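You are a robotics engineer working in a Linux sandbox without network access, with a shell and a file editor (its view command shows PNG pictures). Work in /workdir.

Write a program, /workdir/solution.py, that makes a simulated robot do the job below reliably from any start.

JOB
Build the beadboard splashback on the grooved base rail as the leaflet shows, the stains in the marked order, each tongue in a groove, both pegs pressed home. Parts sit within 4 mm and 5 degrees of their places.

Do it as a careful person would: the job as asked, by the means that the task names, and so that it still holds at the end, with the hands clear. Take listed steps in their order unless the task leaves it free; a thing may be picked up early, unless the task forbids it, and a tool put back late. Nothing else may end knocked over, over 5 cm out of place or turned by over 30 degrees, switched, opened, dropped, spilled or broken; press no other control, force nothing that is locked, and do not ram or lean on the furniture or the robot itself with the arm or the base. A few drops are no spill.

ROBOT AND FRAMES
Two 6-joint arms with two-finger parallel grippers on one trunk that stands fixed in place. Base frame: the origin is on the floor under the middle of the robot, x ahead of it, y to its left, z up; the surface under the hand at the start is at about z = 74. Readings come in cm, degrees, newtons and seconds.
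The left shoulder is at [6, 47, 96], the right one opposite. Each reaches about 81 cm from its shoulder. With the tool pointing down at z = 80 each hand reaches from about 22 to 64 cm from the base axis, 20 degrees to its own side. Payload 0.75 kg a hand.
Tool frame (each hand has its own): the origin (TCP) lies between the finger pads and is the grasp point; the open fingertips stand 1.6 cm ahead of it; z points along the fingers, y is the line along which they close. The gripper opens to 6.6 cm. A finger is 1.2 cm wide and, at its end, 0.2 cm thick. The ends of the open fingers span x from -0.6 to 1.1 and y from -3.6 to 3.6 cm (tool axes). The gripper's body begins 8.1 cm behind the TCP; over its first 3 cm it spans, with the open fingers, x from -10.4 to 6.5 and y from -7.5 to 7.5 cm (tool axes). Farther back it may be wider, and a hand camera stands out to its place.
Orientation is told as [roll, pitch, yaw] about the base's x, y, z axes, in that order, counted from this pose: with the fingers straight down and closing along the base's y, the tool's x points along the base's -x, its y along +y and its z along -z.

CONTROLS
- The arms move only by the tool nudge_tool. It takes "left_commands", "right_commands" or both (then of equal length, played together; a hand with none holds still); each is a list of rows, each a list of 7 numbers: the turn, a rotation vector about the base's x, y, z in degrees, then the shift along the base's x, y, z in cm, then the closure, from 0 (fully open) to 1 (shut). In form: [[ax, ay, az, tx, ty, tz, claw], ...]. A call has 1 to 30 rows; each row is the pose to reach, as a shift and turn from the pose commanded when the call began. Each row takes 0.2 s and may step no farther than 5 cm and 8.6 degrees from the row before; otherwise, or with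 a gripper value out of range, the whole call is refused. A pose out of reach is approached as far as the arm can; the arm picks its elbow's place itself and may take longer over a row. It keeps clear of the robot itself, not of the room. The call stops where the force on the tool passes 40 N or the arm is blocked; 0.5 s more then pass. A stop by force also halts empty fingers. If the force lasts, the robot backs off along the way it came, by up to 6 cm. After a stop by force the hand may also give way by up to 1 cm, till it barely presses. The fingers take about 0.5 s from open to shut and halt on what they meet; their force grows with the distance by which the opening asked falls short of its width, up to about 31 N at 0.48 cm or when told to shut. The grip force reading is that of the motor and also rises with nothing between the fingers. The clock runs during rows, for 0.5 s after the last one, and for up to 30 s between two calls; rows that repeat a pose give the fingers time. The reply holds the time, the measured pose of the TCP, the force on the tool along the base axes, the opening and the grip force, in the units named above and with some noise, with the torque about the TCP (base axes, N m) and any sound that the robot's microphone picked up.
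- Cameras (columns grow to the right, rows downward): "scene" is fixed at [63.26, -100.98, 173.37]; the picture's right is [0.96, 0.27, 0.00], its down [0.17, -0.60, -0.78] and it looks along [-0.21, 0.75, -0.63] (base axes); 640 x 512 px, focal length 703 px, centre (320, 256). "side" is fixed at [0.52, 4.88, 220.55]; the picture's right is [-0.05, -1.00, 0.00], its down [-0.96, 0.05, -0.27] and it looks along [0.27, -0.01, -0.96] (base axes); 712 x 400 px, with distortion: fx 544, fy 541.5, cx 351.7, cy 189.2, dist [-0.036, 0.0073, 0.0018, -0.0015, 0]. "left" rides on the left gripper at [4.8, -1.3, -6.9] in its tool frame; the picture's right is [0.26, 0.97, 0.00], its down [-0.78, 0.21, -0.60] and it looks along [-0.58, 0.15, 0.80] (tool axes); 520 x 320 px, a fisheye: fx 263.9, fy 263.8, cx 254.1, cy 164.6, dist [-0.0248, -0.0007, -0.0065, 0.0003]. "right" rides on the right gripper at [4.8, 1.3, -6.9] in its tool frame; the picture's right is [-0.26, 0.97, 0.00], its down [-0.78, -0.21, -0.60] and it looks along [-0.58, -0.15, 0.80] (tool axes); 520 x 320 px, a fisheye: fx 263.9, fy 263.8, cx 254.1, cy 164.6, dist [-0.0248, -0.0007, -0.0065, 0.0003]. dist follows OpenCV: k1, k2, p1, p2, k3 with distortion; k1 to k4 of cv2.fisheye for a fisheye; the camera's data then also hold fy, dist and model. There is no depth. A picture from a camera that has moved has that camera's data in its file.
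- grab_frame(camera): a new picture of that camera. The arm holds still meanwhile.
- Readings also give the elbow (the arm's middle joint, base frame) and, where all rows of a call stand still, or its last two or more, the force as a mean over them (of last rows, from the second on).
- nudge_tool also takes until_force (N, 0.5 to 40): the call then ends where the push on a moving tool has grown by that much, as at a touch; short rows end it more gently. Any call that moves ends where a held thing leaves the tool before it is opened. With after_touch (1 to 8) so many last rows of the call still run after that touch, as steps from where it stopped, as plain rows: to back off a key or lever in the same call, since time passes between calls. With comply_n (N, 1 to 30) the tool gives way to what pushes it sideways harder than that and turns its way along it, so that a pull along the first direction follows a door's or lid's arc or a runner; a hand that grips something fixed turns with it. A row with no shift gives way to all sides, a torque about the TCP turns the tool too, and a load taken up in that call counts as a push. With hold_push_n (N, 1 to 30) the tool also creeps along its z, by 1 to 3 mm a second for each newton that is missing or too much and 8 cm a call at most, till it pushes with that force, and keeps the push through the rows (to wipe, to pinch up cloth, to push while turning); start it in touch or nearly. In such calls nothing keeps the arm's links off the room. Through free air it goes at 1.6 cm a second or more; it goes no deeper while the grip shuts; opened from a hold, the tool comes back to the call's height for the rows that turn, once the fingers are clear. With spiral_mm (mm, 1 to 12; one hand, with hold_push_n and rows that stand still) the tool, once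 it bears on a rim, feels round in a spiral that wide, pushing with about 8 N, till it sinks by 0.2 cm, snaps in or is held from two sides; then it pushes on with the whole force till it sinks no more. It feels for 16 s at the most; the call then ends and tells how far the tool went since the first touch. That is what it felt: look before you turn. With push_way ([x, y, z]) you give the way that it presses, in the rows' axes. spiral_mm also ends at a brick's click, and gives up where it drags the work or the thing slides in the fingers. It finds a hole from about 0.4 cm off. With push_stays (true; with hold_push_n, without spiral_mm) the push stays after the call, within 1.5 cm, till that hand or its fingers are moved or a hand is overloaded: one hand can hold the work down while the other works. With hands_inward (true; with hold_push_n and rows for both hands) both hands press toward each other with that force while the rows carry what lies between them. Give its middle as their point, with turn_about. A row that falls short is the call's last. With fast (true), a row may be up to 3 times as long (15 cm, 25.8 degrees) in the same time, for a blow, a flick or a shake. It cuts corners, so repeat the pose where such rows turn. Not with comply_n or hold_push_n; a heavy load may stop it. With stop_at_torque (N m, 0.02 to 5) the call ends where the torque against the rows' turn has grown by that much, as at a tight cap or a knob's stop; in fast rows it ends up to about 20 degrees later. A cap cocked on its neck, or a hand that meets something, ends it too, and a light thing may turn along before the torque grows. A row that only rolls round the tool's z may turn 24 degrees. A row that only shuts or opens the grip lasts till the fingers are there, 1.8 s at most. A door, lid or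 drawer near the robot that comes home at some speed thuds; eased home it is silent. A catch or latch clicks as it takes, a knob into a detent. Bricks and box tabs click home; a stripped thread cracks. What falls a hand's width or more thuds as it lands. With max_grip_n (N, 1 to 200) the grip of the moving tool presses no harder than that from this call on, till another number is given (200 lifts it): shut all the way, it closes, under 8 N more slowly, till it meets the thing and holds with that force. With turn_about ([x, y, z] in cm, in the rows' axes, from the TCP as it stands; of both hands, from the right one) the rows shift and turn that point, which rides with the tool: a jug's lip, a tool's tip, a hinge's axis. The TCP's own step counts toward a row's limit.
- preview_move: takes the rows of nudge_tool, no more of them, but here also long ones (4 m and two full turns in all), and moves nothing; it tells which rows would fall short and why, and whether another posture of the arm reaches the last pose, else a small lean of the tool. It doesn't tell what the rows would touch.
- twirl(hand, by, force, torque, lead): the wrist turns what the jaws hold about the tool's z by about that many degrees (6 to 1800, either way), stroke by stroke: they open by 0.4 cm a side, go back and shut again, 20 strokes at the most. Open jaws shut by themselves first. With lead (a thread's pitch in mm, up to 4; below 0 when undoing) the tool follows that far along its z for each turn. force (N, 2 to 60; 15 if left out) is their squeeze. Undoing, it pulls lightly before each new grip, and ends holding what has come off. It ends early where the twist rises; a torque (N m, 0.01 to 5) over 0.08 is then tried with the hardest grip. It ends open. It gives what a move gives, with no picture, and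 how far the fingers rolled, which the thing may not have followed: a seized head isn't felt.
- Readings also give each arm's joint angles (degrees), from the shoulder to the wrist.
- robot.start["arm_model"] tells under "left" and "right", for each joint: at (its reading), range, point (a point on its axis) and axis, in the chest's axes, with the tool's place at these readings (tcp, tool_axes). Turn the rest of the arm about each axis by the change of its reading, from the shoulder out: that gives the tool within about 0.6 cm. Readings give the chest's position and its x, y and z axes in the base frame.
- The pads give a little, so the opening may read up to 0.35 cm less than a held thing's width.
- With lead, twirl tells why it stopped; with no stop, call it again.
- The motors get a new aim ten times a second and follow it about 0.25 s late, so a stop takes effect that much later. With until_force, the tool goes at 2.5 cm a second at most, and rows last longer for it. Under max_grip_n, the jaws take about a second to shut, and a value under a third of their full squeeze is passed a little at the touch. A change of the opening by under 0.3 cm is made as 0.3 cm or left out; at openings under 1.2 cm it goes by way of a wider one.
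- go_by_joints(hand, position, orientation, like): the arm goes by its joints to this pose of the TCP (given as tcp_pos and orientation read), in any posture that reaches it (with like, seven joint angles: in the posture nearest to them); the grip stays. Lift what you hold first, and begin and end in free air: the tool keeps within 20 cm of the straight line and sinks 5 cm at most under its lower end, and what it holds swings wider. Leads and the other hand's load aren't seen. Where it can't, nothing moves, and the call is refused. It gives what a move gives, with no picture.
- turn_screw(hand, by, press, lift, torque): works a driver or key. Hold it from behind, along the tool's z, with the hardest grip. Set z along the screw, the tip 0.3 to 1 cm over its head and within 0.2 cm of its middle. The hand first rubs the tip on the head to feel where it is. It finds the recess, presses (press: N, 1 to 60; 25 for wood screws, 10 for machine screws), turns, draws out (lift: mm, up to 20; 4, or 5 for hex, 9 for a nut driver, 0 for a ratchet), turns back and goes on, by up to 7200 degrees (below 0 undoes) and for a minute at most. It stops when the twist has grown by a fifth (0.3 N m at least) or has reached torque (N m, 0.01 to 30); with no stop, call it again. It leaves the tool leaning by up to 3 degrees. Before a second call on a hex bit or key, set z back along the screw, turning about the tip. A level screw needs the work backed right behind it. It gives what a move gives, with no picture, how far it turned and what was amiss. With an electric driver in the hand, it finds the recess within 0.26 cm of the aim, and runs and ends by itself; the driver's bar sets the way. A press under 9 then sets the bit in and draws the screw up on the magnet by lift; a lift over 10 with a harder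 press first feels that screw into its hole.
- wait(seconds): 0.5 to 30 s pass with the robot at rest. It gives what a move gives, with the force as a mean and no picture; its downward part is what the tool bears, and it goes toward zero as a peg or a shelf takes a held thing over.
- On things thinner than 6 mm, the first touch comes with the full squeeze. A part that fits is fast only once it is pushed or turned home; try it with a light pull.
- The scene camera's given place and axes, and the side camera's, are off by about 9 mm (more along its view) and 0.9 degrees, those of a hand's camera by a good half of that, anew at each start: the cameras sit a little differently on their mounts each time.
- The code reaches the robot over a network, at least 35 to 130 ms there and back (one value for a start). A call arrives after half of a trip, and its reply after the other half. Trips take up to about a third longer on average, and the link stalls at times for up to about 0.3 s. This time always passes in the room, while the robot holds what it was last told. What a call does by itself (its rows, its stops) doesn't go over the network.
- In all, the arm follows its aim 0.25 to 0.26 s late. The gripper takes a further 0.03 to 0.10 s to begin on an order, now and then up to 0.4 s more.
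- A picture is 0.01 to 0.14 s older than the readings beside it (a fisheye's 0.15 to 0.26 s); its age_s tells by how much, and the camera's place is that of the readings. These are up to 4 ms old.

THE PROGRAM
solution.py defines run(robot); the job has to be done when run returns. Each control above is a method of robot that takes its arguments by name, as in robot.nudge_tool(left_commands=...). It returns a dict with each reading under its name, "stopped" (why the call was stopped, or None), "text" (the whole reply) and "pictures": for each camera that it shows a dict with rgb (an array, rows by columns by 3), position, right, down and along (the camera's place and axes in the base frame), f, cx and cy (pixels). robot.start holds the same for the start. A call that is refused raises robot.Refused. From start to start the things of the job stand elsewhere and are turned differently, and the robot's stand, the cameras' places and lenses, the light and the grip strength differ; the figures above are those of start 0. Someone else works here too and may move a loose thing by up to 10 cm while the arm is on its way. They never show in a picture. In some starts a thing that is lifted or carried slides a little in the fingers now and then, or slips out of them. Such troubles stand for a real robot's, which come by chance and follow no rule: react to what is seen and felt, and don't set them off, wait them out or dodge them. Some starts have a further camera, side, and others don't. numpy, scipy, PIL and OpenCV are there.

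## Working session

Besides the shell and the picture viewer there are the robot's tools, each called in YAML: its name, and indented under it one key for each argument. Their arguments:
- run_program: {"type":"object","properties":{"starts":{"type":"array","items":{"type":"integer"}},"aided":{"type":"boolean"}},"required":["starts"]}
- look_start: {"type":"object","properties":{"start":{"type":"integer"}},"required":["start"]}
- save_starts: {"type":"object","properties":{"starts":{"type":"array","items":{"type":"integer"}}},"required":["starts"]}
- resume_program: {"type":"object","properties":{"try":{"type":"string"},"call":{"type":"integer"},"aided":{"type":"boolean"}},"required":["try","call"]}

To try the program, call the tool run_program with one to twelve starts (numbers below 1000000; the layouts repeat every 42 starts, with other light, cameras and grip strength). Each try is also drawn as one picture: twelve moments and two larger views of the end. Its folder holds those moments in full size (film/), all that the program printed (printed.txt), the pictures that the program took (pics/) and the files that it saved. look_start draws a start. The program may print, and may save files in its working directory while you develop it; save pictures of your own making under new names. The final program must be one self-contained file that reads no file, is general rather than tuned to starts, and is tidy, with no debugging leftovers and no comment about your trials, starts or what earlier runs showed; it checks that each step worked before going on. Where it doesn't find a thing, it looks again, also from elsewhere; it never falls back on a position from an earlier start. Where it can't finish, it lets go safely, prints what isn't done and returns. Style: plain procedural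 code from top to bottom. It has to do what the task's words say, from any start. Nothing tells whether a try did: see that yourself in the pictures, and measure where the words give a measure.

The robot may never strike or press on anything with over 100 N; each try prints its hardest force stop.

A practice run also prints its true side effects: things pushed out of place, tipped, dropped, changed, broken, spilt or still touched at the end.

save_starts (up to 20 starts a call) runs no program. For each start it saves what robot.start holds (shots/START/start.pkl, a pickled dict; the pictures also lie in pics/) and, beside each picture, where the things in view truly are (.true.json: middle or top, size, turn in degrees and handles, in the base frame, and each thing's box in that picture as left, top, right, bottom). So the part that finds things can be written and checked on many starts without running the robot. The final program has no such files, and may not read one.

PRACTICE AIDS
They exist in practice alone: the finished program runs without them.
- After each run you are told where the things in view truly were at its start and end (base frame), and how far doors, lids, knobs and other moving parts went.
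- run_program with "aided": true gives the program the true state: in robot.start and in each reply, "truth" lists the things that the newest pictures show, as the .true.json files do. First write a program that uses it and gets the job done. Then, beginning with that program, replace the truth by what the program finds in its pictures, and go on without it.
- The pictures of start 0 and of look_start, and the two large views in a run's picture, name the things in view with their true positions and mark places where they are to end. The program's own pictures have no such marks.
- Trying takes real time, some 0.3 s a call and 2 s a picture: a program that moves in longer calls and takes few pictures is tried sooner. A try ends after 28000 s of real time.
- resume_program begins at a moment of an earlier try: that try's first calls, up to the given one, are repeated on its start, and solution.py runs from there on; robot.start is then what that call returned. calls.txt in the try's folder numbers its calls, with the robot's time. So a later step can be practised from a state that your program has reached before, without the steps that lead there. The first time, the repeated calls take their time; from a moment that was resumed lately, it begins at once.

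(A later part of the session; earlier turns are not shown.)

```bash
cd /workdir; cat src/p8_find.py src/p9_plan.py
```

```text
# ---------------------------------------------------------------- finding things

def place_fixture(T):
    """Enters the rail and the racks, with a board in each slot of the racks, at T."""
    state.things = []
    state.fixture = add_thing("fixture", T, "fixed")
    for x, y in RACK_SLOTS:
        add_thing("board", in_panel(x, y, 8.5), "rack")


def find_fixture(shots):
    """Finds the rail and the racks in the pictures of the fixed cameras."""
    middle = shift(52, 0, TABLE) @ spin(2, -np.pi / 2)
    place_fixture(middle)
    tops = np.concatenate([grid(np.arange(a[0] + 1, b[0], 1.7), np.arange(a[1] + 0.8, b[1], 1.4), [b[2]])
                           for a, b in SHAPES["fixture"].boxes])
    around = grid(np.arange(-46, 46.1, 1.7), np.arange(-25, 9.1, 1.7), [0])
    apart = np.min([np.maximum(a - around, around - b)[:, :2].max(1) for a, b in SHAPES["fixture"].boxes], 0)
    around = around[(apart > 0.8) & (apart < 5)]
    probes = []
    for shot in shots:
        eye = shot.T[:3, 3]
        bare = around[np.isinf(first_hit(eye, apply(middle, around) - eye, state.things))]
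        probes.append((shot, cv2.GaussianBlur(shot.wood, (0, 0), 1.5), np.r_[tops, bare],
                       np.r_[np.full(len(tops), 1 / len(tops)), np.full(len(bare), -1 / len(bare))]))
    best = np.zeros(3)
    for steps in ((np.arange(-20, 21, 2), np.arange(-24, 25, 2), np.arange(-15, 16, 5)),
                  (np.arange(-2, 2.1, 0.5), np.arange(-2, 2.1, 0.5), np.arange(-4, 4.1, 1))):
        guesses = best + grid(*steps)
        poses = middle @ spin(2, guesses[:, 2] * DEG)
        poses[:, :2, 3] += guesses[:, :2]
        scores = np.concatenate([sum(sample(wood, pixels(shot, apply(part, points))) @ signs
                                     for shot, wood, points, signs in probes)
                                 for part in np.array_split(poses, 16)])
        best = guesses[scores.argmax()]
    place_fixture(poses[scores.argmax()])
    fit = fit_outline(shots[:1], state.fixture, state.fixture, spread_of(middle, (0.7, 0.7, 0.001), (0.001, 0.001, 1.5)))
    place_fixture(state.fixture.T)
    return scores.max() / len(shots), fit.share


CELL = 0.2
MAP_X, MAP_Y = np.arange(-54, 54, CELL), np.arange(-28, 42, CELL)
POST_PRINT = [(-1.9, 1.9, -7.85, 5.35), (-1.2, 1.2, -8.85, 8.85)]
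FOOTPRINTS = {"leaflet": [(-21, 21, 0, 12)], "cap": [(-26.5, 26.5, -1.8, 1.8)], "tongued post": POST_PRINT,
              "grooved post": POST_PRINT, "board": [(-2.3, 2.3, -8, 8)],
              "peg": [(-0.8, 0.8, -1.9, -0.7), (-0.35, 0.35, -0.7, 1.8)]}
LYING = spin(0, np.pi / 2)
ON_FACE = [shift(z=1.3) @ LYING @ spin(2, a) for a in (0, np.pi)]
ON_EDGE = [shift(z=1.8) @ LYING @ spin(2, a) for a in (np.pi / 2, -np.pi / 2)]
RESTING = {"cap": [shift(z=1.1)], "peg": [shift(z=0.8) @ LYING],
           "grooved post": [ON_FACE[0], ON_EDGE[0]], "tongued post": [T @ shift(-0.1) for T in ON_FACE] + ON_EDGE[:1],
           "board": [shift(z=-0.7) @ T for T in ON_FACE]}


def table_map(shots):
    """The table from above, just over its top: 1 where all pictures show some unknown thing, 0 where it is bare."""
    points = apply(state.fixture.T, grid(MAP_X, MAP_Y, [0.85]))
    filled, views = np.ones(len(points), np.float32), np.zeros(len(points))
    for shot in shots:
        uv = pixels(shot, points)
        seen = sample(shot.usable * ~cover(shot, obstacles(), 0.15), uv) > 0
        seen &= (points - shot.T[:3, 3]) @ shot.T[:3, 2] > 1
        filled[seen] = np.minimum(filled, sample(shot.solid, uv))[seen]
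        views += seen
    return np.minimum(filled, 0.3 + 0.35 * views).astype(np.float32).reshape(len(MAP_X), len(MAP_Y))


def likely_places(filled, kind, count):
    """The places and turns (with scores) at which the kind's footprint matches the map best."""
    prints = np.array(FOOTPRINTS[kind], float)
    half = int(np.hypot(abs(prints[:, :2]).max(), abs(prints[:, 2:]).max()) / CELL) + 7
    cells = grid(*2 * [np.arange(-half, half + 1) * CELL], [0])
    best, turns = np.full(filled.shape, -1.0), np.zeros(filled.shape)
    for turn in {"leaflet": np.arange(-45, 46, 3), "cap": np.arange(-90, 90, 2)}.get(kind, np.arange(0, 360, 5)) * DEG:
        x, y, _ = apply(spin(2, -turn), cells).T
        apart = np.min([np.maximum.reduce([x0 - x, x - x1, y0 - y, y - y1]) for x0, x1, y0, y1 in prints], 0)
        inside, ring = apart < -0.05, (apart > 0.15) & (apart < 0.9) & ((y < 8) | (kind != "leaflet"))
        kernel = (inside / inside.sum() - ring / ring.sum()).reshape(2 * half + 1, -1).astype(np.float32)
        scores = cv2.filter2D(filled, -1, kernel, borderType=cv2.BORDER_CONSTANT)
        turns[scores > best], best = turn, np.maximum(best, scores)
    best[:, MAP_Y > (40 if kind == "leaflet" else 22)] = -1
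    places = []
    for _ in range(count):
        i, j = np.unravel_index(best.argmax(), best.shape)
        places.append((in_panel(MAP_X[i], MAP_Y[j]) @ spin(2, turns[i, j]), best[i, j]))
        best[max(0, i - 12):i + 13, max(0, j - 12):j + 13] = -1
    return [(T, score) for T, score in places if score > 0.35]


def nearest_shots(shots, thing, count=6):
    """The closest pictures that show most of the thing."""
    points = apply(thing.T, thing.shape.skin)
    return sorted(shots, key=lambda s: norm(s.T[:3, 3] - thing.T[:3, 3]) / (in_view(s, points).mean() ** 2 + 0.01))[:count]


def find_on_table(shots, thing):
    """Looks in the pictures for a lost thing that lies on the table; tells whether it was found."""
    found = []
    for place, score in likely_places(table_map(shots), thing.kind, 3):
        for resting in RESTING[thing.kind]:
            thing.T = place @ resting
            doubt = spread_of(place, (0.25, 0.25, 0.03), (0.2, 0.2, 4 if thing.kind == "peg" else 1.2))
            fit = fit_outline(nearest_shots(shots, thing), thing, thing, doubt)
            found.append((fit.share + 0.3 * score, fit.share, thing.T))
    _, share, T = max(found, key=lambda entry: entry[0], default=(0, 0, thing.T))
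    if share > 0.45:
        thing.T, thing.where = T, "table"
    return share > 0.45


def best_view(shots, faces, subject):
    """The picture that shows one of the faces (points and normal) largest: pixels a square cm, picture, points seen."""
    views = []
    for shot in shots:
        eye = shot.T[:3, 3]
        for points, normal in faces:
            seen = in_view(shot, points) & (first_hit(eye, points - eye, obstacles(subject)) > 0.995)
            sizes = shot.lens["f"] ** 2 * ((eye - points) @ normal) / norm(eye - points, axis=1) ** 3
            views.append((sizes.mean() * seen.mean() ** 3, shot, points[seen]))
    return max(views, key=lambda view: view[0])


def clear_view(shots, faces, subject, toward):
    """A picture that shows one of the faces well, and the points seen; takes further pictures where there is none."""
    target = faces[0][0].mean(0)
    for aside in (0, -0.6, 0.6, None):
        size, shot, points = best_view(shots, faces, subject)
        if size > 12:
            return shot, points
        if aside is not None:
            shots.append(look_at(nearer_arm(target), target, np.add(toward, (aside, 0, 0)), 24, subject))
    raise GiveUp("a stain cannot be seen")


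def colour_at(shot, points):
    """Brightness, red to green and green to blue, as logarithms."""
    red, green, blue = np.log(np.median(sample(shot.rgb, pixels(shot, points)), 0) / shot.level + 0.02)
    return np.array([green, red - green, green - blue])


STAINS = {"bare": (0.65, 0.09, 0.18), "honey": (0.27, 0.35, 0.59), "walnut": (-0.4, 0.33, 0.25)}


def mark_colour(shots, index):
    """The colour of a mark on the rail's front, in the light in which the rail's own wood looks bare."""
    patch = apply(in_panel(board_x(index)), grid((-2.3, -0.6, -0.1, 0.4, 2.1), [-2.25], (2.2, 2.5, 2.8)))
    shot, points = clear_view(shots, [(patch, -state.fixture.T[:3, 1])], None, (0, -1, 0.9))
    on_mark = norm(points - patch.mean(0), axis=1) < 1
    return colour_at(shot, points[on_mark]) - colour_at(shot, points[~on_mark]) + STAINS["bare"]


def board_colour(shots, board):
    faces = [(apply(board.T, grid((-1.5, -0.2, 1), [0.6 * side], np.linspace(3.5, 7, 5))), side * board.T[:3, 1]) for side in (-1, 1)]
    return colour_at(*clear_view(shots, faces, board, (0, -0.6, 1)))


def match_stains(shots):
    """Gives each board the stain that it has, and returns the stains that the marks ask for, from left to right."""
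    boards, stains = things_of("board"), np.array(list(STAINS.values()))
    wanted, offered = (norm((np.array(colours)[:, None] - stains) * (weight, 1.5, 1.2), axis=2) ** 2 for colours, weight in (
        ([mark_colour(shots, index) for index in range(BOARD_COUNT)], 0.5), ([board_colour(shots, b) for b in boards], 0.25)))
    unlike = wanted[:, None] + offered[None]
    marks = []
    for mark, board in zip(*linear_sum_assignment(unlike.min(2))):
        boards[board].stain = list(STAINS)[unlike[mark, board].argmin()]
        marks.append(boards[board].stain)
    return marks


def groove_shade(shot, thing, side):
    """How much darker the middle of one narrow side (side is -1 or 1 along the thing's x) is than its lips."""
    edge, lip = -side * thing.shape.boxes[0, 0, 0], 0.7 * thing.shape.boxes[0, 1, 1]
    lines = np.array([apply(thing.T, grid([edge], [y], np.arange(-5, 7, 0.5))) for y in (-lip, lip, -0.1, 0, 0.1)])
    eye = shot.T[:3, 3]
    seen = in_view(shot, lines).all(0) & (first_hit(eye, lines[3] - eye, obstacles(thing)) > 1)
    light = np.log(sample(shot.features[..., 0], pixels(shot, lines)) + 10)
    return np.median((light[:2].min(0) - light[2:].min(0))[seen]) if seen.sum() > 5 else 0.0


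def find_hole(shots, near):
    """The middle of the dark hole in the cap's top, from the rays to it and from the frame near, where it should be."""
    steps = np.arange(-1.6, 1.61, 0.04)
    points = apply(near, grid(steps, steps, [0]))
    H = np.eye(3) / 0.25 ** 2
    g = H @ near[:3, 3]
    for shot in shots:
        seen = in_view(shot, points).astype(np.float32)
        grey = sample(shot.features[..., 0], pixels(shot, points))
        spot, around = (np.divide(*(cv2.GaussianBlur(image.reshape(len(steps), -1), (0, 0), size) + 1e-6
                                    for image in (seen * grey, seen))).ravel() for size in (4, 14))
        dark = seen * (1 - spot / around) * (norm(points - near[:3, 3], axis=1) < 1.1)
        if dark.max() > 0.1:
            ray = unit(points[dark.argmax()] - shot.T[:3, 3])
            across = (np.eye(3) - np.outer(ray, ray)) / 0.04 ** 2
            H, g = H + across, g + across @ shot.T[:3, 3]
    return np.linalg.solve(H, g)


# ---------------------------------------------------------------- choosing grasps

def grasps_at(centre, closing, thickness, tilts, bite, cost=0.0, turn=np.eye(4), spare=2.2):
    """Grasps that close along the x (0) or y (1) of the thing, turned by turn; at tilt 0 the fingers point down that z.

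    The fingertips go bite cm past centre, and open by spare cm more than the thickness.
    """
    square = shift(*centre) @ turn @ spin(2, (1 - closing) * np.pi / 2) @ spin(1, np.pi)
    return [Record(G=square @ spin(1, tilt * DEG) @ spin(2, flip) @ shift(-0.3, 0, bite - 1.6), thickness=thickness,
                   opening=min(thickness + spare, OPENING), cost=cost + 0.1 * abs(np.sin(tilt * DEG)))
            for tilt in tilts for flip in (0, np.pi)]


ROLLS = spin(2, np.arange(24) * 15 * DEG)
CAP_END_GRASPS = [grasp for x in (9, 13, 17, 19.5, 21, 24.5)
                  for grasp in grasps_at((x, 0, 0), 1, 3.6, np.r_[-50, -45, -40:41:10, 45, 50], 0.5, 0.03 * abs(x - 18), spare=1.8)]


def down_to_table(grasp, up, depth):
    """The grasp, moved along its fingers till the lower fingertip is just over a table that lies depth under the thing."""
    tips = apply(grasp.G, grid([-0.25, 0.9], np.array([-1, 1]) * (grasp.opening / 2 + 0.25), [1.6]))
    grasp.G = grasp.G @ shift(z=((tips @ up).min() + depth - 0.03) / -(grasp.G[:3, 2] @ up))
    return grasp


def make_grasps():
    fan, sides = np.arange(-90, 91, 15), np.r_[-135:-44:15, 45:136:15]
    grasps = {"board": grasps_at((-0.2, 0, 6.6), 1, 1.2, fan, 1.4) + grasps_at((-0.2, 0, -6.6), 1, 1.2, fan + 180, 1.4, 0.3)
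              + grasps_at((0, 0, 6.9), 0, 4.8, np.arange(-60, 61, 15), 1.1, 1.0, spare=1.2), "cap": [], "peg": []}
    for z in (-3, 1.5):
        grasps["board"] += grasps_at((-0.2, 0, z), 1, 1.2, sides, 1.2, 0.3) + grasps_at((0, 0, z), 0, 4.8, sides, 0.1, 1.0, spare=1.2)
    for kind, tongue in (("tongued post", 0.4), ("grooved post", 0.0)):
        grasps[kind] = grasps_at((0, 0, 6.6), 1, 2.6, fan, 1.2) + grasps_at((tongue / 2, 0, 6.6), 0, 3.6 + tongue, fan, 1.0, 0.4)
        for z in (-3.5, 0, 3):
            grasps[kind] += (grasps_at((0, 0, z), 1, 2.6, sides, 1.1, 0.1)
                             + grasps_at((tongue / 2, 0, z), 0, 3.6 + tongue, sides, 0.8, 0.3, spare=1.8))
        for z in (-1.5, 1.5):
            grasps[kind] += grasps_at((tongue / 2, 0, z), 0, 3.6 + tongue, sides[abs(abs(sides) - 90) < 40], -0.1, 2.0, spare=0.9)
    for x, roll in grid((-4, -2, 0, 2, 4), (-16, -8, 0, 8, 16)):
        grasps["cap"] += [down_to_table(grasp, UP, 0.9) for grasp in grasps_at(
            (x, 0, 0), 1, 3.6, np.arange(-40, 41, 10), 0.5, 0.08 * x * x + 0.07 * abs(roll), spin(0, roll * DEG), 1.6)]
    for askew, roll in grid((-30, -15, 0, 15, 30), (-20, -10, 0, 10, 20)):
        turn, cost = inv(LYING) @ spin(2, askew * DEG), 0.04 * abs(askew) + 0.04 * abs(roll)
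        found = grasps_at((0, 0, 1.3), 0, 1.7, np.arange(-40, 41, 10), 0.5, cost, turn @ spin(1, roll * DEG), 1.0 + abs(askew) / 50)
        if askew == 0 and abs(roll) < 15:
            found += grasps_at((0, 0, 0), 1, 3.8, np.arange(-40, 41, 10), 0.5, cost + 0.8, turn @ spin(0, roll * DEG), 1.0)
        grasps["peg"] += [down_to_table(grasp, (0, 1, 0), 0.8) for grasp in found]
    return grasps


GRASPS = make_grasps()
HEAD_GRASPS = [down_to_table(grasp, (0, 1, 0), 0.8) for roll in (-10, 0, 10) for tilt in np.arange(5, 41, 5)
               for grasp in grasps_at((0, 0, 1.3), 0, 1.6, (-tilt, tilt), 0.5, 0.06 * abs(roll) + 0.04 * max(25 - tilt, 0),
                                      inv(LYING) @ spin(1, roll * DEG), 1.1) if max(grasp.G[2, 0], grasp.G[2, 2]) < 0]
BACK_OFF = np.array([shift(z=-d) for d in (0, 1, 2.5, 4, 6)])
MEETINGS = np.array([pose(turn, at) for turn in Rotation.random(400, random_state=0).as_matrix()
                     for at in ((40, -7, 110), (40, 7, 110), (46, 0, 110))])


def stroke_costs(arm, tools, openings, things):
    """For rows of tool poses (ways by poses): how strained and cramped each way is; infinite if it cannot be gone."""
    u = solve(arm, tools)
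    costs = np.where((abs(np.diff(u, axis=1)) < 50 * DEG).all((1, 2)), strain(u).max(1), np.inf)
    for posture in arm.failed_at:
        costs += 0.8 * np.exp(-(np.nan_to_num(norm(u - posture, axis=2)).min(1) / (30 * DEG)) ** 2)
    costs[tools[:, 0, 2, 3] - 9 * tools[:, 0, 2, 2] < TABLE + 2] = np.inf
    for opening in np.unique(openings):
        good = np.nonzero(np.isfinite(costs) & (np.array(openings) == opening))[0]
        if len(good):
            least = clearance(arm, u[good].reshape(-1, 6), opening, things).reshape(len(good), -1).min(1)
            costs[good] += np.where(least > 0.15, 2 * np.maximum(0, 1 - least) ** 2, np.inf)
    return costs


def handling_costs(arm, thing, grasps, way, things=None):
    """What it takes, with each grasp, to close on or let go of the thing at way[0] and to move it along the way."""
    things = obstacles(thing) if things is None else things
    G = np.array([g.G for g in grasps])
    stand_in = Record(T=way[0], shape=thing.shape)
    costs = stroke_costs(arm, (way[0] @ G)[:, None] @ BACK_OFF, [g.opening for g in grasps], things + [stand_in])
    good = np.nonzero(np.isfinite(costs))[0]
    if len(good):
        costs[good] = np.maximum(costs[good], stroke_costs(arm, way[None] @ G[good, None],
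                                                           [grasps[k].thickness for k in good], things))
    return costs + [g.cost for g in grasps]


def reach_costs(arm, grasps, poses):
    """How well the arm reaches each grasp (rows) with the thing at each of the poses (columns)."""
    return np.array([strain(joints_for(arm, tools)) + 0.4 * (1 + tools[:, 2, 2]) ** 2 for tools in (poses @ g.G for g in grasps)])


def sharing_costs(giver, grasp, taker, grasps, margin):
    """How close the giver's hand, holding with grasp, comes to the taker's with each of its grasps."""
    balls = hand_balls(taker, 5.5)
    hands = np.array([g.G for g in grasps])[:, None] @ BACK_OFF[::4]
    givers = [Record(T=grasp.G @ back, shape=hand_shape(giver, grasp.opening)) for back in BACK_OFF[::4]]
    least = room(apply(hands, balls[:, :3]).reshape(len(grasps), -1, 3), np.tile(balls[:, 3], 2), givers)
    return np.where(least > margin, 2 + 0.5 * (AMPLE - least) + 6 * np.maximum(0, 1 - least), np.inf) + [g.cost for g in grasps]


def handover_costs(giver, grasp, reach, plan, level, margin=1.0):
    """Costs (the taker's grasps by meeting places) of going on after a handover from this grasp."""
    taker = other(giver)
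    onward = plan.onward[level][taker.name]
    good = np.nonzero(np.isfinite(onward))[0]
    costs = np.full((len(onward), len(MEETINGS)), np.inf)
    if len(good) and np.isfinite(reach).any():
        sharing = sharing_costs(giver, grasp, taker, [plan.grasps[k] for k in good], margin)
        costs[good] = (onward[good] + sharing)[:, None] + plan.reach[taker.name][good] + reach
    return costs


def way_costs(arm, thing, grasps, plan):
    return np.array([handling_costs(arm, thing, grasps, way) + extra for way, extra in zip(plan.ways, plan.extras)])


def make_plan(thing, ways, extras, grasps=None):
    """What it takes, for each arm and grasp, to bring the thing in by the best of several ways.

    A way is a row of the thing's poses from its end back; extras are the ways' own costs. Entry n of onward
    holds the costs with up to n handovers; with a list of grasps given, there are none.
    """
    plan = Record(grasps=grasps or GRASPS[thing.kind], ways=ways, extras=extras, reach={}, levels=1 if grasps else 3)
    plan.onward = [{arm.name: way_costs(arm, thing, plan.grasps, plan).min(0) for arm in state.arms}]
    return plan


def allow_handovers(plan, count):
    """Extends the plan to so many handovers."""
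    plan.reach = plan.reach or {arm.name: reach_costs(arm, plan.grasps, MEETINGS) for arm in state.arms}
    while len(plan.onward) <= count:
        level = len(plan.onward) - 1
        plan.onward.append({arm.name: np.minimum(plan.onward[level][arm.name], [
            handover_costs(arm, g, reach, plan, level).min() for g, reach in zip(plan.grasps, plan.reach[arm.name])])
            for arm in state.arms})


def raised(T, heights=(0, 2, 4.5)):
    return np.array([shift(z=height) @ T for height in heights])


def choose_pick(thing, plan):
    """The arm and the grasp with which to pick the thing up."""
    picks = {arm.name: handling_costs(arm, thing, plan.grasps, raised(thing.T)) for arm in state.arms}
    for level in range(plan.levels):
        if level:
            allow_handovers(plan, level)
        totals = np.array([picks[arm.name] + plan.onward[level][arm.name] for arm in state.arms])
        if totals.min() < (np.inf if level == plan.levels - 1 else 4.5 + 4 * level):
            k, g = np.unravel_index(totals.argmin(), totals.shape)
            return state.arms[k], plan.grasps[g]
    raise Setback(f"no grasp brings the {thing.kind} to its place")


def choose_poke(face, half, past, leans, stroke, things):
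    """An arm, a pose in which its shut fingertips touch a face that is to be pushed along its z, and the cost.

    The face has the half sizes half; the tips reach past cm beyond its middle and start stroke cm before it.
    """
    tips = np.concatenate([grid(np.linspace(low, high, 4), np.linspace(-thick, thick, 5), [z]) for z in np.arange(-1.5, 1.7, 0.1)
                           for low, high, thick in [(0.36 * z - 0.68, 1.05 - 0.25 * z, 0.93 - 0.43 * z)]])
    angles = grid(np.arange(0, 360, 15), leans, np.arange(0, 360, 30)) * DEG
    tools = spin(2, angles[:, 0]) @ spin(1, angles[:, 1]) @ spin(2, angles[:, 2]) @ shift(-0.25, 0, past - 1.6)
    points = apply(tools, tips)
    tools[:, 2, 3] -= np.where((abs(points[..., :2]) < half).all(2), points[..., 2], -9).max(1)
    strokes = np.stack([face @ shift(z=-back) @ tools for back in (stroke, stroke / 2, 0, -0.5)], 1)
    costs = np.array([stroke_costs(arm, strokes, np.zeros(len(tools)), things) + 0.6 * angles[:, 1] ** 2
                      + np.minimum(strain(solve(arm, face @ shift(z=2.5) @ tools)), 3) for arm in state.arms])
    k, best = np.unravel_index(costs.argmin(), costs.shape)
    return state.arms[k], strokes[best, 2], costs.min()
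```

```bash
cd /workdir; cat src/pa_handle.py src/pc_main.py
```

```text
# ---------------------------------------------------------------- picking up and handing over

PEG_DIP = 0.3


def refit(shots, thing, doubts, enough=0.8):
    """Fits the thing to the pictures, with ever wider doubts about its pose, and tells how well the best one fits."""
    before, best = thing.T, (0.3, thing.T)
    for doubt in doubts:
        thing.T = before
        share = fit_outline(shots, thing, thing, doubt).share
        if share > best[0] + 0.05:
            best = (share, thing.T)
        if share > enough:
            break
    thing.T = best[1]
    return best[0] if best[1] is not before else 0.0


def turn_to_fit(shots, post, doubt):
    """Fits the tongued post with its tongue on either side, keeps the better, and tells whether that is the other side."""
    fits = []
    for T in (post.T, post.T @ shift(0.2) @ spin(2, np.pi)):
        post.T = T
        fits.append((fit_outline(shots, post, post, doubt).share, post.T))
    turned = fits[1][0] > fits[0][0]
    post.T = fits[int(turned)][1]
    return turned


def confirm(shots, thing, doubts):
    """Fits the thing to the pictures once more; it is a setback if it, or anything else, has left its place on the table."""
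    if thing.where != "lost" and not refit(shots, thing, doubts) and thing.where == "table" and not thing.stayed:
        thing.where = "lost"
    if lost_things() and thing.where != "hand":
        raise Setback(f"the {lost_things()[0].kind} is no longer where it was")


def seat_in_fingers(arm, thing, grasp):
    """Notes that the arm holds the thing, squared up and centred by the pads."""
    now = inv(tool_pose(arm)) @ thing.T
    now = twist(np.r_[0, 0, 0, np.cross(now[:3, :3] @ grasp.G[:3, 1], [0, 1, 0])]) @ now
    now[1, 3] = inv(grasp.G)[1, 3]
    arm.held, arm.grip, arm.grasp, thing.where = thing, now, grasp, "hand"
    thing.T = tool_pose(arm) @ arm.grip


def holders():
    return [arm for arm in state.arms if arm.held]


def holding(arm):
    """The grasp with which the arm truly holds its thing."""
    return Record(**{**vars(arm.grasp), "G": inv(arm.grip)})


def close_on(arms, thing, grasps, doubts):
    """Comes up to the thing, looks at it once more, and grips it."""
    for arm, grasp in zip(arms, grasps):
        set_fingers([arm], min(arm.opening, grasp.opening))
        travel(arm, solve(arm, thing.T @ grasp.G @ BACK_OFF[-1]))
        set_fingers([arm], grasp.opening)
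    confirm([take_shot(arm) for arm in arms], thing, doubts)
    straight(arms, [thing.T @ grasp.G @ BACK_OFF[-2] for grasp in grasps], 1.5)
    straight(arms, [shift(z=-PEG_DIP * (thing.kind == "peg")) @ thing.T @ grasp.G for grasp in grasps], 0.7)
    set_fingers(arms, 0)
    if any(not -0.5 < arm.width - grasp.thickness < 0.3 for arm, grasp in zip(arms, grasps)):
        back_off(arms, grasps[0].opening)
        raise Setback(f"the fingers missed the {thing.kind}")
    seen = thing.T
    for arm, grasp in zip(arms, grasps):
        thing.T = seen
        seat_in_fingers(arm, thing, grasp)


def back_off(arms, opening):
    """Opens the fingers and draws them back."""
    for arm in arms:
        arm.held = None
    set_fingers(arms, opening)
    straight(arms, [aimed_pose(arm) @ BACK_OFF[-1] for arm in arms], 1.5)


def let_go(arms, where):
    arms[0].held.where = where
    back_off(arms, arms[0].grasp.opening)


def lying_doubts(thing):
    """How a thing may lie on the table otherwise than thought: a little, or having been shifted."""
    turns = (3, 3, 10) if thing.kind == "peg" else (0.1, 0.1, 3)
    return [spread_of(np.eye(4), (size, size, 0.02), np.multiply(turns, (1, 1, size + 0.3))) for size in (0.3, 1.0)]


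def pick_up(arms, thing, grasps):
    standing = [spread_of(np.eye(4), (0.2, 0.2, 0.02), (0.7, 0.7, 1))]
    close_on(arms, thing, grasps, lying_doubts(thing) if thing.where == "table" else standing)
    straight(arms, [shift(z=4.5) @ aimed_pose(arm) for arm in arms], 1.2)


def grip_doubts(arm):
    """How the thing may sit otherwise than thought: a little, or having slid."""
    sizes = ((0.15, 5), (0.3, 16)) if arm.held.kind == "peg" else ((0.25, 2), (0.6, 6), (1.2, 14))
    return [spread_about(tool_pose(arm) @ shift(z=1), (slide, 0.05, slide), (0.5, turn, 1), arm.held) for slide, turn in sizes]


def measure_grip(arms, shots):
    """Finds from pictures how the thing sits in the fingers, and tells whether they showed it."""
    thing = arms[0].held
    share = refit(shots, thing, grip_doubts(arms[0]))
    for arm in arms:
        arm.grip = inv(tool_pose(arm)) @ thing.T
    return share > 0


def choose_meeting(giver, plan, level, to_beat):
    """The taker's grasp and the giver's joint readings for a handover, with at most level more to follow; or None."""
    thing, taker, held = giver.held, other(giver), holding(giver)
    allow_handovers(plan, level)
    costs = handover_costs(giver, held, reach_costs(giver, [held], MEETINGS)[0], plan, level, 0.2)
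    costs[costs >= to_beat] = np.inf
    costs += 0.05 * np.argsort(np.argsort(costs, 1), 1)
    for best in np.argsort(costs, axis=None)[:min(600, np.isfinite(costs).sum())]:
        g, m = np.unravel_index(best, costs.shape)
        grasp, meeting = plan.grasps[g], MEETINGS[m]
        giving, taking = solve(giver, meeting @ held.G @ BACK_OFF), solve(taker, meeting @ grasp.G @ BACK_OFF)
        if not np.isfinite(strain(np.r_[giving, taking])).all():
            continue
        posed = Record(**{**vars(giver), "joints": giving[0]})
        if (free_way(giver, giving[:1]).min() > 2 and clearance(giver, giving, OPENING, obstacles(thing)).min() > 2
                and clearance(taker, taking, grasp.opening, obstacles(thing) + body_of(posed)).min() > 0.3):
            return grasp, giving[0]
    return None


def hand_over(giver, grasp, joints):
    """Holds the thing out at these joint readings, and has the other hand take it with this grasp."""
    travel(giver, joints)
    measure_grip([giver], [take_shot(giver)])
    close_on([other(giver)], giver.held, [grasp], grip_doubts(giver))
    back_off([giver], giver.grasp.opening)
    rest(giver)


def fetch(thing, plan):
    """Gets the thing into a hand that can bring it in; returns that arm and the best way in for it."""
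    if thing.where != "hand":
        make_room(thing)
        arm, grasp = choose_pick(thing, plan)
        rest(other(arm))
        pick_up([arm], thing, [grasp])
    for left in range(plan.levels)[::-1]:
        arm = holders()[0]
        costs = way_costs(arm, thing, [holding(arm)], plan)
        meeting = choose_meeting(arm, plan, left - 1, costs.min() - 1) if left and costs.min() > 5 else None
        if meeting is None:
            break
        hand_over(arm, *meeting)
    if np.isinf(costs.min()):
        raise Setback(f"the {thing.kind} cannot be brought in as it is held")
    return arm, plan.ways[costs.argmin()]


def carry_to(arm, T):
    travel(arm, solve(arm, T @ inv(arm.grip)))


def move_thing(arms, T, pace=1.0, touching=False):
    return straight(arms, [T @ inv(arm.grip) for arm in arms], pace, touching)


# ---------------------------------------------------------------- the job

TRIES = 10


def look_closely(thing, toward):
    """A close picture of a lying thing from the side that toward (in the base's axes) points to."""
    shot = look_at(nearer_arm(thing.T[:3, 3]), thing.T[:3, 3], state.fixture.T[:3, :3].T @ toward, 18, thing)
    confirm([shot], thing, lying_doubts(thing))
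    return shot


def settle_groove(thing):
    """Looks for the groove in the narrow sides of a lying post or board, turns its pose to suit, and tells if it saw one."""
    front = -np.sign(thing.T[:3, 0] @ (1, 0, -2))
    for side in (front, -front):
        seen = groove_shade(look_closely(thing, side * thing.T[:3, 0] + 1.1 * UP), thing, side) > 0.15
        if seen:
            break
    thing.T = thing.T @ spin(2, np.pi * (side > 0))
    return seen


def settle_tongue(post):
    """Turns the pose of the lying tongued post so that the tongue is on the side where pictures from above show it."""
    along = post.T[:3, 2]
    turn_to_fit([look_closely(post, UP + slant * along) for slant in (-0.5, 0.1)], post, lying_doubts(post)[0])


def seats_under(thing):
    """The places in the racks and the panel, close to where the thing was last, in which it may have come to stand."""
    x = (inv(state.fixture.T) @ thing.T)[0, 3]
    turned = spin(2, np.pi * (thing.T[:3, 0] @ state.fixture.T[:3, 0] < 0))
    seat = {"board": in_panel(x, 0, SLOT_FLOOR + 8), "cap": in_panel(0, 0, CAP_TOP - 1.1),
            "peg": in_panel(np.sign(x) * POST_X, 0, CAP_TOP)}.get(thing.kind, in_panel(np.sign(x) * POST_X, 0, POST_Z))
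    seats = [(seat, "panel")] + [(slot, "rack") for slot in free_slots() if thing.kind == "board"]
    return [(T @ turned, where) for T, where in seats if norm((T - thing.T)[:2, 3]) < 3 and thing.T[2, 2] > 0.9]


def search(thing):
    """Finds a lost thing: standing or lying around where it was last seen, else anywhere on the table."""
    last = thing.T[:3, 3] * (1, 1, 0) + TABLE * UP
    arm = nearer_arm(last)
    for thing.T, thing.where in seats_under(thing):
        distance = 14 if thing.kind == "peg" else 22
        shots = [look_at(arm, thing.T[:3, 3], (aside, -1, 0.7), distance, thing) for aside in (-0.4, 0.4)]
        if refit(shots, thing, standing_doubts(thing, thing.T)) > 0.55:
            return
        thing.where = "lost"
    rest(other(arm))
    shots = [look_at(arm, last, toward, 30) for toward in ((-0.6, -0.3, 1), (0.6, -0.3, 1), (0, 0.3, 1))]
    if not find_on_table(shots, thing) and not find_on_table(shots + look_over_table(), thing):
        raise Setback(f"the {thing.kind} is nowhere to be seen")
    thing.stayed = norm(thing.T[:2, 3] - last[:2]) < 0.5
    if thing.kind in ("grooved post", "board"):
        settle_groove(thing)
    if thing.kind == "tongued post":
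        settle_tongue(thing)


def release_slipped():
    """Where a grip has given way: counts its thing as lost, and takes the opened hands up and away from it."""
    arms = holders()
    if any(abs(arm.width - arm.grasp.thickness + 0.1) > 0.5 for arm in arms):
        arms[0].held.where = "lost"
        for arm in arms:
            arm.held = None
        set_fingers(arms, arms[0].grasp.opening)
        straight(arms, [shift(z=3) @ aimed_pose(arm) @ BACK_OFF[2] for arm in arms], touching=True)


def recover(afresh):
    """After a setback: finds what is lost, and takes the free hands aside; if afresh, a held thing is put down first."""
    release_slipped()
    for lost in lost_things():
        search(lost)
    if afresh and len(holders()) == 1:
        set_aside(holders()[0].held)
    for arm in state.arms:
        if not arm.held:
            rest(arm)


def attempt(action, thing, *details):
    """Does one step of the job with a thing, beginning it anew after a setback."""
    for tried in range(TRIES):
        try:
            if tried or lost_things():
                recover(afresh=tried % 3 == 2)
            result = action(thing, *details)
            for arm in state.arms:
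                arm.failed_at.clear()
            return result
        except (Setback, state.robot.Refused) as setback:
            reason = str(setback)
            for arm in state.arms:
                arm.failed_at.append(arm.joints)
            if thing.where == "table":
                thing.where = "lost"
    raise GiveUp(reason)


def take_stock():
    """Finds everything on the table, and returns the stains that the rail's marks ask for."""
    pictures = state.robot.start["pictures"]
    find_fixture([make_shot(pictures[name], grey_gains(pictures[name]["rgb"])) for name in ("scene", "side") if name in pictures])
    shots = survey()
    for place, score in likely_places(table_map(shots), "leaflet", 1):
        add_thing("leaflet", place @ spin(0, -30 * DEG), "fixed")
    for kind in ("cap", "grooved post", "grooved post", "peg", "peg"):
        find_on_table(shots, add_thing(kind, in_panel(0, -12), "lost"))
    marks = match_stains(shots)
    posts = sorted(things_of("grooved post"), key=lambda post: post.T[1, 3])
    tongued = next((mate for post, mate in zip(posts, posts[::-1]) if attempt(settle_groove, post)), None)
    if tongued is None:
        raise GiveUp("neither post shows a groove")
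    tongued.kind, tongued.shape = "tongued post", SHAPES["tongued post"]
    attempt(settle_tongue, tongued)
    return marks


def next_board(stain, index):
    """The board of this stain that is handiest for this place: from the rack on its side, from the front."""
    boards = [board for board in things_of("board") if board.where == "rack" and board.stain == stain]
    if not boards:
        raise GiveUp(f"there is no {stain} board left")
    return min(boards, key=lambda board: abs(board.T[1, 3] - in_panel(board_x(index))[1, 3]) + board.T[0, 3])


def ready_cap(cap):
    if cap_grasps(cap, cap_way(cap.T), once_built(cap))[1] > 8:
        park_cap(cap)


def ready_peg(peg):
    """Brings the peg to the front of the rail, if the standing panel would keep the hands from it."""
    if pick_costs(peg, once_built(peg)).min() < 1.5 and (inv(state.fixture.T) @ peg.T)[1, 3] < 0:
        return
    if pick_costs(peg, obstacles(peg)).min() >= 4:
        board = min((each for each in things_of("board") if each.where == "rack"),
                    key=lambda each: abs(each.T[1, 3] - 3 * peg.T[1, 3]) + 2 * each.T[0, 3])
        attempt(sweep_peg, board, peg)
        if board.where != "rack":
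            attempt(rack_again, board)
    park_peg(peg)


def build(open_steps):
    """Builds the splashback in the leaflet's order, striking each step off the list once it is checked."""
    marks = take_stock()
    cap = things_of("cap")[0]
    state.things.sort(key=lambda thing: -thing.T[1, 3])
    attempt(ready_cap, cap)
    for peg in things_of("peg"):
        attempt(ready_peg, peg)
    attempt(stand_post, things_of("tongued post")[0], -1)
    open_steps.pop(0)
    for index, stain in enumerate(marks):
        attempt(set_board, next_board(stain, index), index)
        open_steps.pop(0)
    attempt(stand_post, things_of("grooved post")[0], 1)
    open_steps.pop(0)
    attempt(put_cap, cap)
    open_steps.pop(0)
    for peg in things_of("peg"):
        attempt(set_peg, peg)
        open_steps.pop(0)


def clear_hands():
    """Puts down whatever is still held, as gently as it can be done, and takes the arms up and aside."""
    steps = [release_slipped, lambda: len(holders()) == 1 and set_aside(holders()[0].held),
             lambda: holders() and put_down(holders()), lambda: set_fingers(state.arms, OPENING),
             *(lambda arm=arm: rest(arm) for arm in state.arms)]
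    for step in steps:
        try:
            step()
        except (GiveUp, Setback, state.robot.Refused) as reason:
            print(f"While clearing the hands: {reason}.")


def run(robot):
    state.robot = robot
    state.arms = [make_arm(robot.start, name) for name in ("left", "right")]
    for arm in state.arms:
        begin_calibration(arm, robot.start["pictures"][arm.name])
    open_steps = ["left post", *(f"board {n + 1}" for n in range(BOARD_COUNT)), "right post", "cap", "left peg", "right peg"]
    try:
        build(open_steps)
        print("The splashback is built.")
    except (GiveUp, Setback, robot.Refused) as reason:
        print(f"Not done: {', '.join(open_steps)} ({reason}).")
    clear_hands()
```

```bash
cd /workdir; sed -n 1,290p src/pb_fit.py
```

```text
# ---------------------------------------------------------------- putting parts in

def off_place(T, goal):
    """How far T is from goal: sideways, in height, and in degrees."""
    v = gap(T, goal)
    return norm(v[:2]), v[2], norm(v[3:]) / DEG


def watch(arm, target, distance=24.0):
    """A picture by the other hand's camera of what this arm works on."""
    return look_at(other(arm), target, (0.5 * arm.side, -0.9, 0.4), distance, arm.held)


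def follow(arms, way, allowed=0.6):
    """Takes the held thing along a way in, and tells whether nothing held it back by more than is allowed."""
    for T in way[-2::-1]:
        reply = move_thing(arms, T, 0.45, touching=True)
        if reply["stopped"] or max(gap(tool_pose(arm) @ arm.grip, T)[2] for arm in arms) > allowed:
            return False
    return True


def hold_over(arm, way):
    """Takes the held thing to the start of its way in, once both cameras have shown how it sits in the fingers."""
    carry_to(arm, way[-1])
    own = take_shot(arm)
    if not measure_grip([arm], [own, watch(arm, arm.held.T[:3, 3] - 3 * UP)]):
        raise Setback(f"the cameras do not show the {arm.held.kind} in the hand")
    move_thing([arm], way[-1])


def lower_in(arm, way, where="panel"):
    """Brings the held thing in along the way, under the other hand's camera, and lets go of it once it stands."""
    thing = arm.held
    for aside in (0, 0, 0.17, -0.17, 0.35, -0.35):
        hold_over(arm, way)
        follow([arm], shift(*aside * state.fixture.T[:3, 1]) @ way)
        measure_grip([arm], [take_shot(other(arm))])
        sideways, height, turn = off_place(thing.T, way[0])
        if height < 1.0 and sideways < 1.2 and turn < 8:
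            let_go([arm], where)
            return
        straight([arm], [shift(z=way[-1, 2, 3] - thing.T[2, 3]) @ aimed_pose(arm)], 0.7)
    raise Setback(f"the {thing.kind} does not go in")


def standing_doubts(thing, seat):
    """How a part that stands in a seat may lean or be shifted."""
    foot = seat @ shift(z=thing.shape.boxes[:, 0, 2].min())
    return [spread_about(foot, (size, 0.05, 0.5 * size), (3 * size, 4 * size, size), thing) for size in (0.25, 0.8)]


def inspect(thing, goal, shots):
    """Finds in the pictures how a part stands that should be at goal, and tells how far it is from there."""
    if not refit(shots, thing, standing_doubts(thing, goal)):
        thing.where = "lost"
        raise Setback(f"the {thing.kind} is not to be seen in its place")
    return off_place(thing.T, goal)


def make_way(arm, tools):
    """Takes the other arm aside if it stands near any of these poses of the tool."""
    path = solve(arm, tools)
    if (clearance(arm, path, arm.width, body_of(other(arm))) < clearance(arm, path, arm.width, [])).any():
        rest(other(arm))


def come_up(arm, T, way, run_up):
    """Takes the shut fingertips along way till they are just short of the pose T, and tells by how much they stay behind."""
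    start, end = shift(*-run_up * way) @ T, shift(*-0.8 * way) @ T
    set_fingers([arm], 0)
    make_way(arm, between(start, shift(*2 * way) @ T))
    travel(arm, solve(arm, start))
    straight([arm], [end], 0.7, touching=True)
    return gap(end, tool_pose(arm))[:3] @ way


def press_down(thing, point, force):
    """Presses straight down on a level face of the thing, which is to end at point; returns the arm that did."""
    arm, T, cost = choose_poke(shift(*point) @ spin(0, np.pi), (0.6, 0.6), 0, (0, 15, 30, 45), 3, obstacles(thing))
    if np.isinf(cost):
        raise Setback(f"no fingertip reaches the {thing.kind}")
    come_up(arm, T, -UP, 3)
    for share in (0.4, 0.7, 1, 1):
        u = solve(arm, shift(z=max(gap(tool_pose(arm), T)[2] - 0.4, 0)) @ T)
        wrench = -share * force * np.r_[UP, np.cross(1.6 * T[:3, 2], UP)]
        if glide([arm], [[u + wrench @ jacobian(arm, u) / STIFFNESS]], 0.4, touching=True)["stopped"]:
            break
    straight([arm], [shift(z=3) @ T])
    return arm


def rub_in(arm, T, way, press, rub):
    """Presses the fingertips along way to press cm beyond the pose T, while they rub to and fro by rub."""
    depths = np.linspace(-0.8, press, 29)[1:]
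    sways = np.sin(np.arange(28) * np.pi / 4) * (depths > 0)
    path = solve(arm, np.array([shift(*depth * way + sway * rub) @ T for depth, sway in zip(depths, sways)]))
    send([arm], [path[np.isfinite(strain(path))]], True)


def stands_in_mortise(post, goal):
    sideways, height, turn = off_place(post.T, goal)
    return post.where == "panel" and sideways < 0.4 and height < 0.3 and turn < 3


def stand_post(post, side):
    """Stands a post in its mortise; the second one leans out as it goes in, to take the last tongue from below."""
    goal = in_panel(side * POST_X, 0, POST_Z)
    if not stands_in_mortise(post, goal):
        stations = ((0, -0.2, 0), (0, 2.4, 0), (0, 3.9, 0), (0, 6.5, 0)) if side < 0 else (
            (0, -0.2, 0), (0, 1, 0), (-0.1, 2.1, 0), (0, 2.2, 6), (0, 3.9, 6), (1.0, 6.5, 6))
        way = np.array([goal @ shift(x, 0, height - 8.85) @ spin(1, lean * DEG) @ shift(z=8.85) for x, height, lean in stations])
        arm, way = fetch(post, make_plan(post, [way], [0]))
        lower_in(arm, way)
        post.T = goal
        inspect(post, goal, [take_shot(other(arm))])
    if not stands_in_mortise(post, goal):
        raise Setback(f"the {post.kind} does not stand upright in its mortise")
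    post.T = goal


def stands_in_slot(board):
    T = inv(state.fixture.T) @ board.T
    return board.where == "panel" and abs(T[1, 3]) < 0.7 and T[2, 3] < SLOT_FLOOR + 8.9 and T[2, 2] > 0.98


def push_board(board, goal, press, rub):
    """Pushes a board along the slot, low on its tongue, to goal or as near as one arm reaches; returns that arm."""
    along = goal[:3, 0]
    space = max(gap(board.T, goal)[:3] @ along, 0)
    for short in np.arange(0, max(space - 1, 0.1), 2):
        end, run_up = goal @ shift(short), space - short + 1.7
        face = end @ shift(2.4, 0, RAIL_TOP - SLOT_FLOOR - 6.3) @ spin(1, -np.pi / 2)
        pushed = Record(T=end @ shift(-1.0), shape=board.shape)
        arm, T, cost = choose_poke(face, (1.2, 0.25), 0.7, (0, 20, 35, 50, 65, 80, 95), run_up, obstacles(board) + [pushed])
        if np.isfinite(cost):
            behind = come_up(arm, T, -along, run_up)
            if behind < 1.5 and not short:
                rub_in(arm, T, -along, press, rub * goal[:3, 1])
            behind = max(gap(T, tool_pose(arm))[:3] @ -along, 0)
            board.T = end @ shift(behind)
            straight([arm], [shift(*(behind + 2.5) * along) @ T])
            if behind > 2:
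                raise Setback("a board jams in the slot")
            return arm
    raise Setback("no fingertip reaches the board")


def set_board(board, index):
    """Stands the board in the rail's slot, clear of the last one, and pushes it onto that one's tongue."""
    goal = in_panel(board_x(index), 0, SLOT_FLOOR + 8)
    if not stands_in_slot(board):
        gaps = [1.4] + [space for space in (3, 6, 10, 15) if board_x(index) + space < 21.5]
        ways = [np.array([goal @ shift(space + x, 0, height) for x, height in ((0, -0.1), (0, 0.9), (0, 2.3), (1, 5))])
                for space in gaps]
        lower_in(*fetch(board, make_plan(board, ways, 0.15 * np.array(gaps))))
    for press, rub, allowed in ((2.4, 0.5, 0.18), (2.8, 0.8, 0.22), (3.2, 0.4, 0.27)):
        arm = push_board(board, goal, press, rub)
        sideways, height, turn = inspect(board, goal, [look_at(arm, board.T[:3, 3], (0.1, -1, 0.45), 22, board)])
        if sideways < allowed and height < 0.3 and turn < 2:
            board.T = goal
            return
    raise Setback("a board does not go onto the tongue")


def cap_grasps(cap, way, things):
    """A grasp near its own end of the cap for each arm, for taking it along the way, and their cost."""
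    grasps, total = [], 0
    for arm in state.arms:
        end = spin(2, np.pi * (arm.side * way[0, 1, 0] < 0))
        choice = [Record(**{**vars(g), "G": end @ g.G}) for g in CAP_END_GRASPS]
        costs = handling_costs(arm, cap, choice, way, things) + handling_costs(arm, cap, choice, way[:-3:-1], things)
        grasps.append(choice[costs.argmin()])
        total += costs.min()
    return grasps, total


def cap_way(T):
    """The cap's poses from T, straight up and over the panel, down to its place."""
    goal = in_panel(0, 0, CAP_TOP - 1.1)
    goal = goal @ spin(2, np.pi * (T[:3, 0] @ goal[:3, 0] < 0))
    over = shift(z=3.5) @ goal
    up = shift(z=over[2, 3] - T[2, 3]) @ T
    return np.r_[between(T, up, 6), between(up, over, 6), [goal]]


def take_cap(cap):
    """Picks the cap up with both hands; lays it ready first where it has to."""
    if cap.where == "hand" or np.isinf(cap_grasps(cap, cap_way(cap.T), obstacles(cap))[1]):
        park_cap(cap)
    grasps, cost = cap_grasps(cap, cap_way(cap.T), obstacles(cap))
    if np.isinf(cost):
        raise Setback("the hands cannot bring the cap to its place")
    for arm in state.arms:
        rest(arm)
    pick_up(state.arms, cap, grasps)


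def lower_cap(cap):
    """Lowers the groove of the cap, held by both hands, over the posts and the boards."""
    arms = state.arms
    over, goal = cap_way(cap.T)[-2:]
    move_thing(arms, shift(z=over[2, 3] - cap.T[2, 3]) @ cap.T, 2)
    for aside in (0, 0.15, -0.15, 0.3, -0.3):
        move_thing(arms, over, 1.5)
        refit([take_shot(arm) for arm in arms], cap, [spread_of(cap.T, (size, 0.15, size), (1, 2 * size, 0.3)) for size in (0.3, 0.8)])
        for arm in arms:
            arm.grip = inv(tool_pose(arm)) @ cap.T
        if follow(arms, shift(*aside * goal[:3, 1]) @ raised(goal, (-0.3, 0.3, 1.5, 3.5))):
            break
    move_thing(arms, goal, 0.4, touching=True)
    let_go(arms, "panel")
    cap.T = goal


def put_cap(cap):
    """Puts the cap on the posts and sees that it sits down on both."""
    if not all(arm.held for arm in state.arms):
        take_cap(cap)
    lower_cap(cap)
    goal = cap.T
    for _ in range(3):
        inspect(cap, goal, [look_at(arm, in_panel(-20 * arm.side, 0, CAP_TOP)[:3, 3], (-0.3 * arm.side, -1, 0.4), 20, cap)
                            for arm in state.arms])
        ends = apply(cap.T, [(-20, 0, 1.1), (20, 0, 1.1)])
        if ends[:, 2].max() < TABLE + CAP_TOP + 0.25 and off_place(cap.T, goal)[0] < 0.35:
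            return
        press_down(cap, ends[ends[:, 2].argmax()], 18)
    raise Setback("the cap does not sit down on the posts")


PEG_TIP = (0, 0, -1.9)


def arm_for(peg):
    return state.arms[things_of("peg")[1] is peg]


def hole_of(arm):
    return in_panel(-arm.side * POST_X, 0, CAP_TOP)


def insertions(arm):
    return [raised(hole_of(arm) @ roll, (0.5, 3.1)) for roll in ROLLS]


def peg_costs(arm, peg, things):
    """For each grasp of the head: what it takes the arm to bring the peg into its own hole."""
    return np.min([handling_costs(arm, peg, HEAD_GRASPS, way, things) for way in insertions(arm)], 0)


def take_peg(peg, arm):
    """Picks the peg up by its head so that the arm can set it; lays it ready first where it has to."""
    inserting = peg_costs(arm, peg, obstacles(peg))
    if (inserting + handling_costs(arm, peg, HEAD_GRASPS, raised(peg.T))).min() > 4:
        park_peg(peg)
    costs = inserting + handling_costs(arm, peg, HEAD_GRASPS, raised(peg.T))
    if np.isinf(costs.min()):
        raise Setback("no grasp brings the peg to its hole")
    rest(other(arm))
    pick_up([arm], peg, [HEAD_GRASPS[costs.argmin()]])


def measure_peg(arm, shot):
    """Finds from the hand's own picture how the peg sits in the fingers, also if it has been turned far in them."""
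    peg, fits = arm.held, []
    before = peg.T
    axis = before[:3, :3].T @ tool_pose(arm)[:3, 1]
    for turn in (0, -15, 15, -30, 30, -45, 45, -65, 65):
        peg.T = before @ shift(z=1.3) @ twist(np.r_[0, 0, 0, turn * DEG * axis]) @ shift(z=-1.3)
        doubt = spread_about(tool_pose(arm) @ shift(z=1), (0.2, 0.08, 0.2), (1.5, 5, 1), peg)
        fit = fit_outline([shot], peg, peg, doubt)
        fits.append((fit.share * min(fit.length / 30, 1), peg.T))
        if fits[-1][0] > 0.8:
            break
    share, peg.T = max(fits, key=lambda entry: entry[0])
    if share < 0.45:
        peg.T = before
        raise Setback("the camera does not show the peg in the hand")
    arm.grip = inv(tool_pose(arm)) @ peg.T


def sight_hole(peg, arm):
    """Holds the peg upright over the arm's own hole, and returns the pose in which it would be home in it."""
    for _ in range(4):
        arm, way = fetch(peg, make_plan(peg, insertions(arm), np.zeros(len(ROLLS)), [holding(arm)]))
        carry_to(arm, way[-1])
        measure_peg(arm, take_shot(arm))
        if off_place(peg.T, way[-1])[2] < 6:
            break
```

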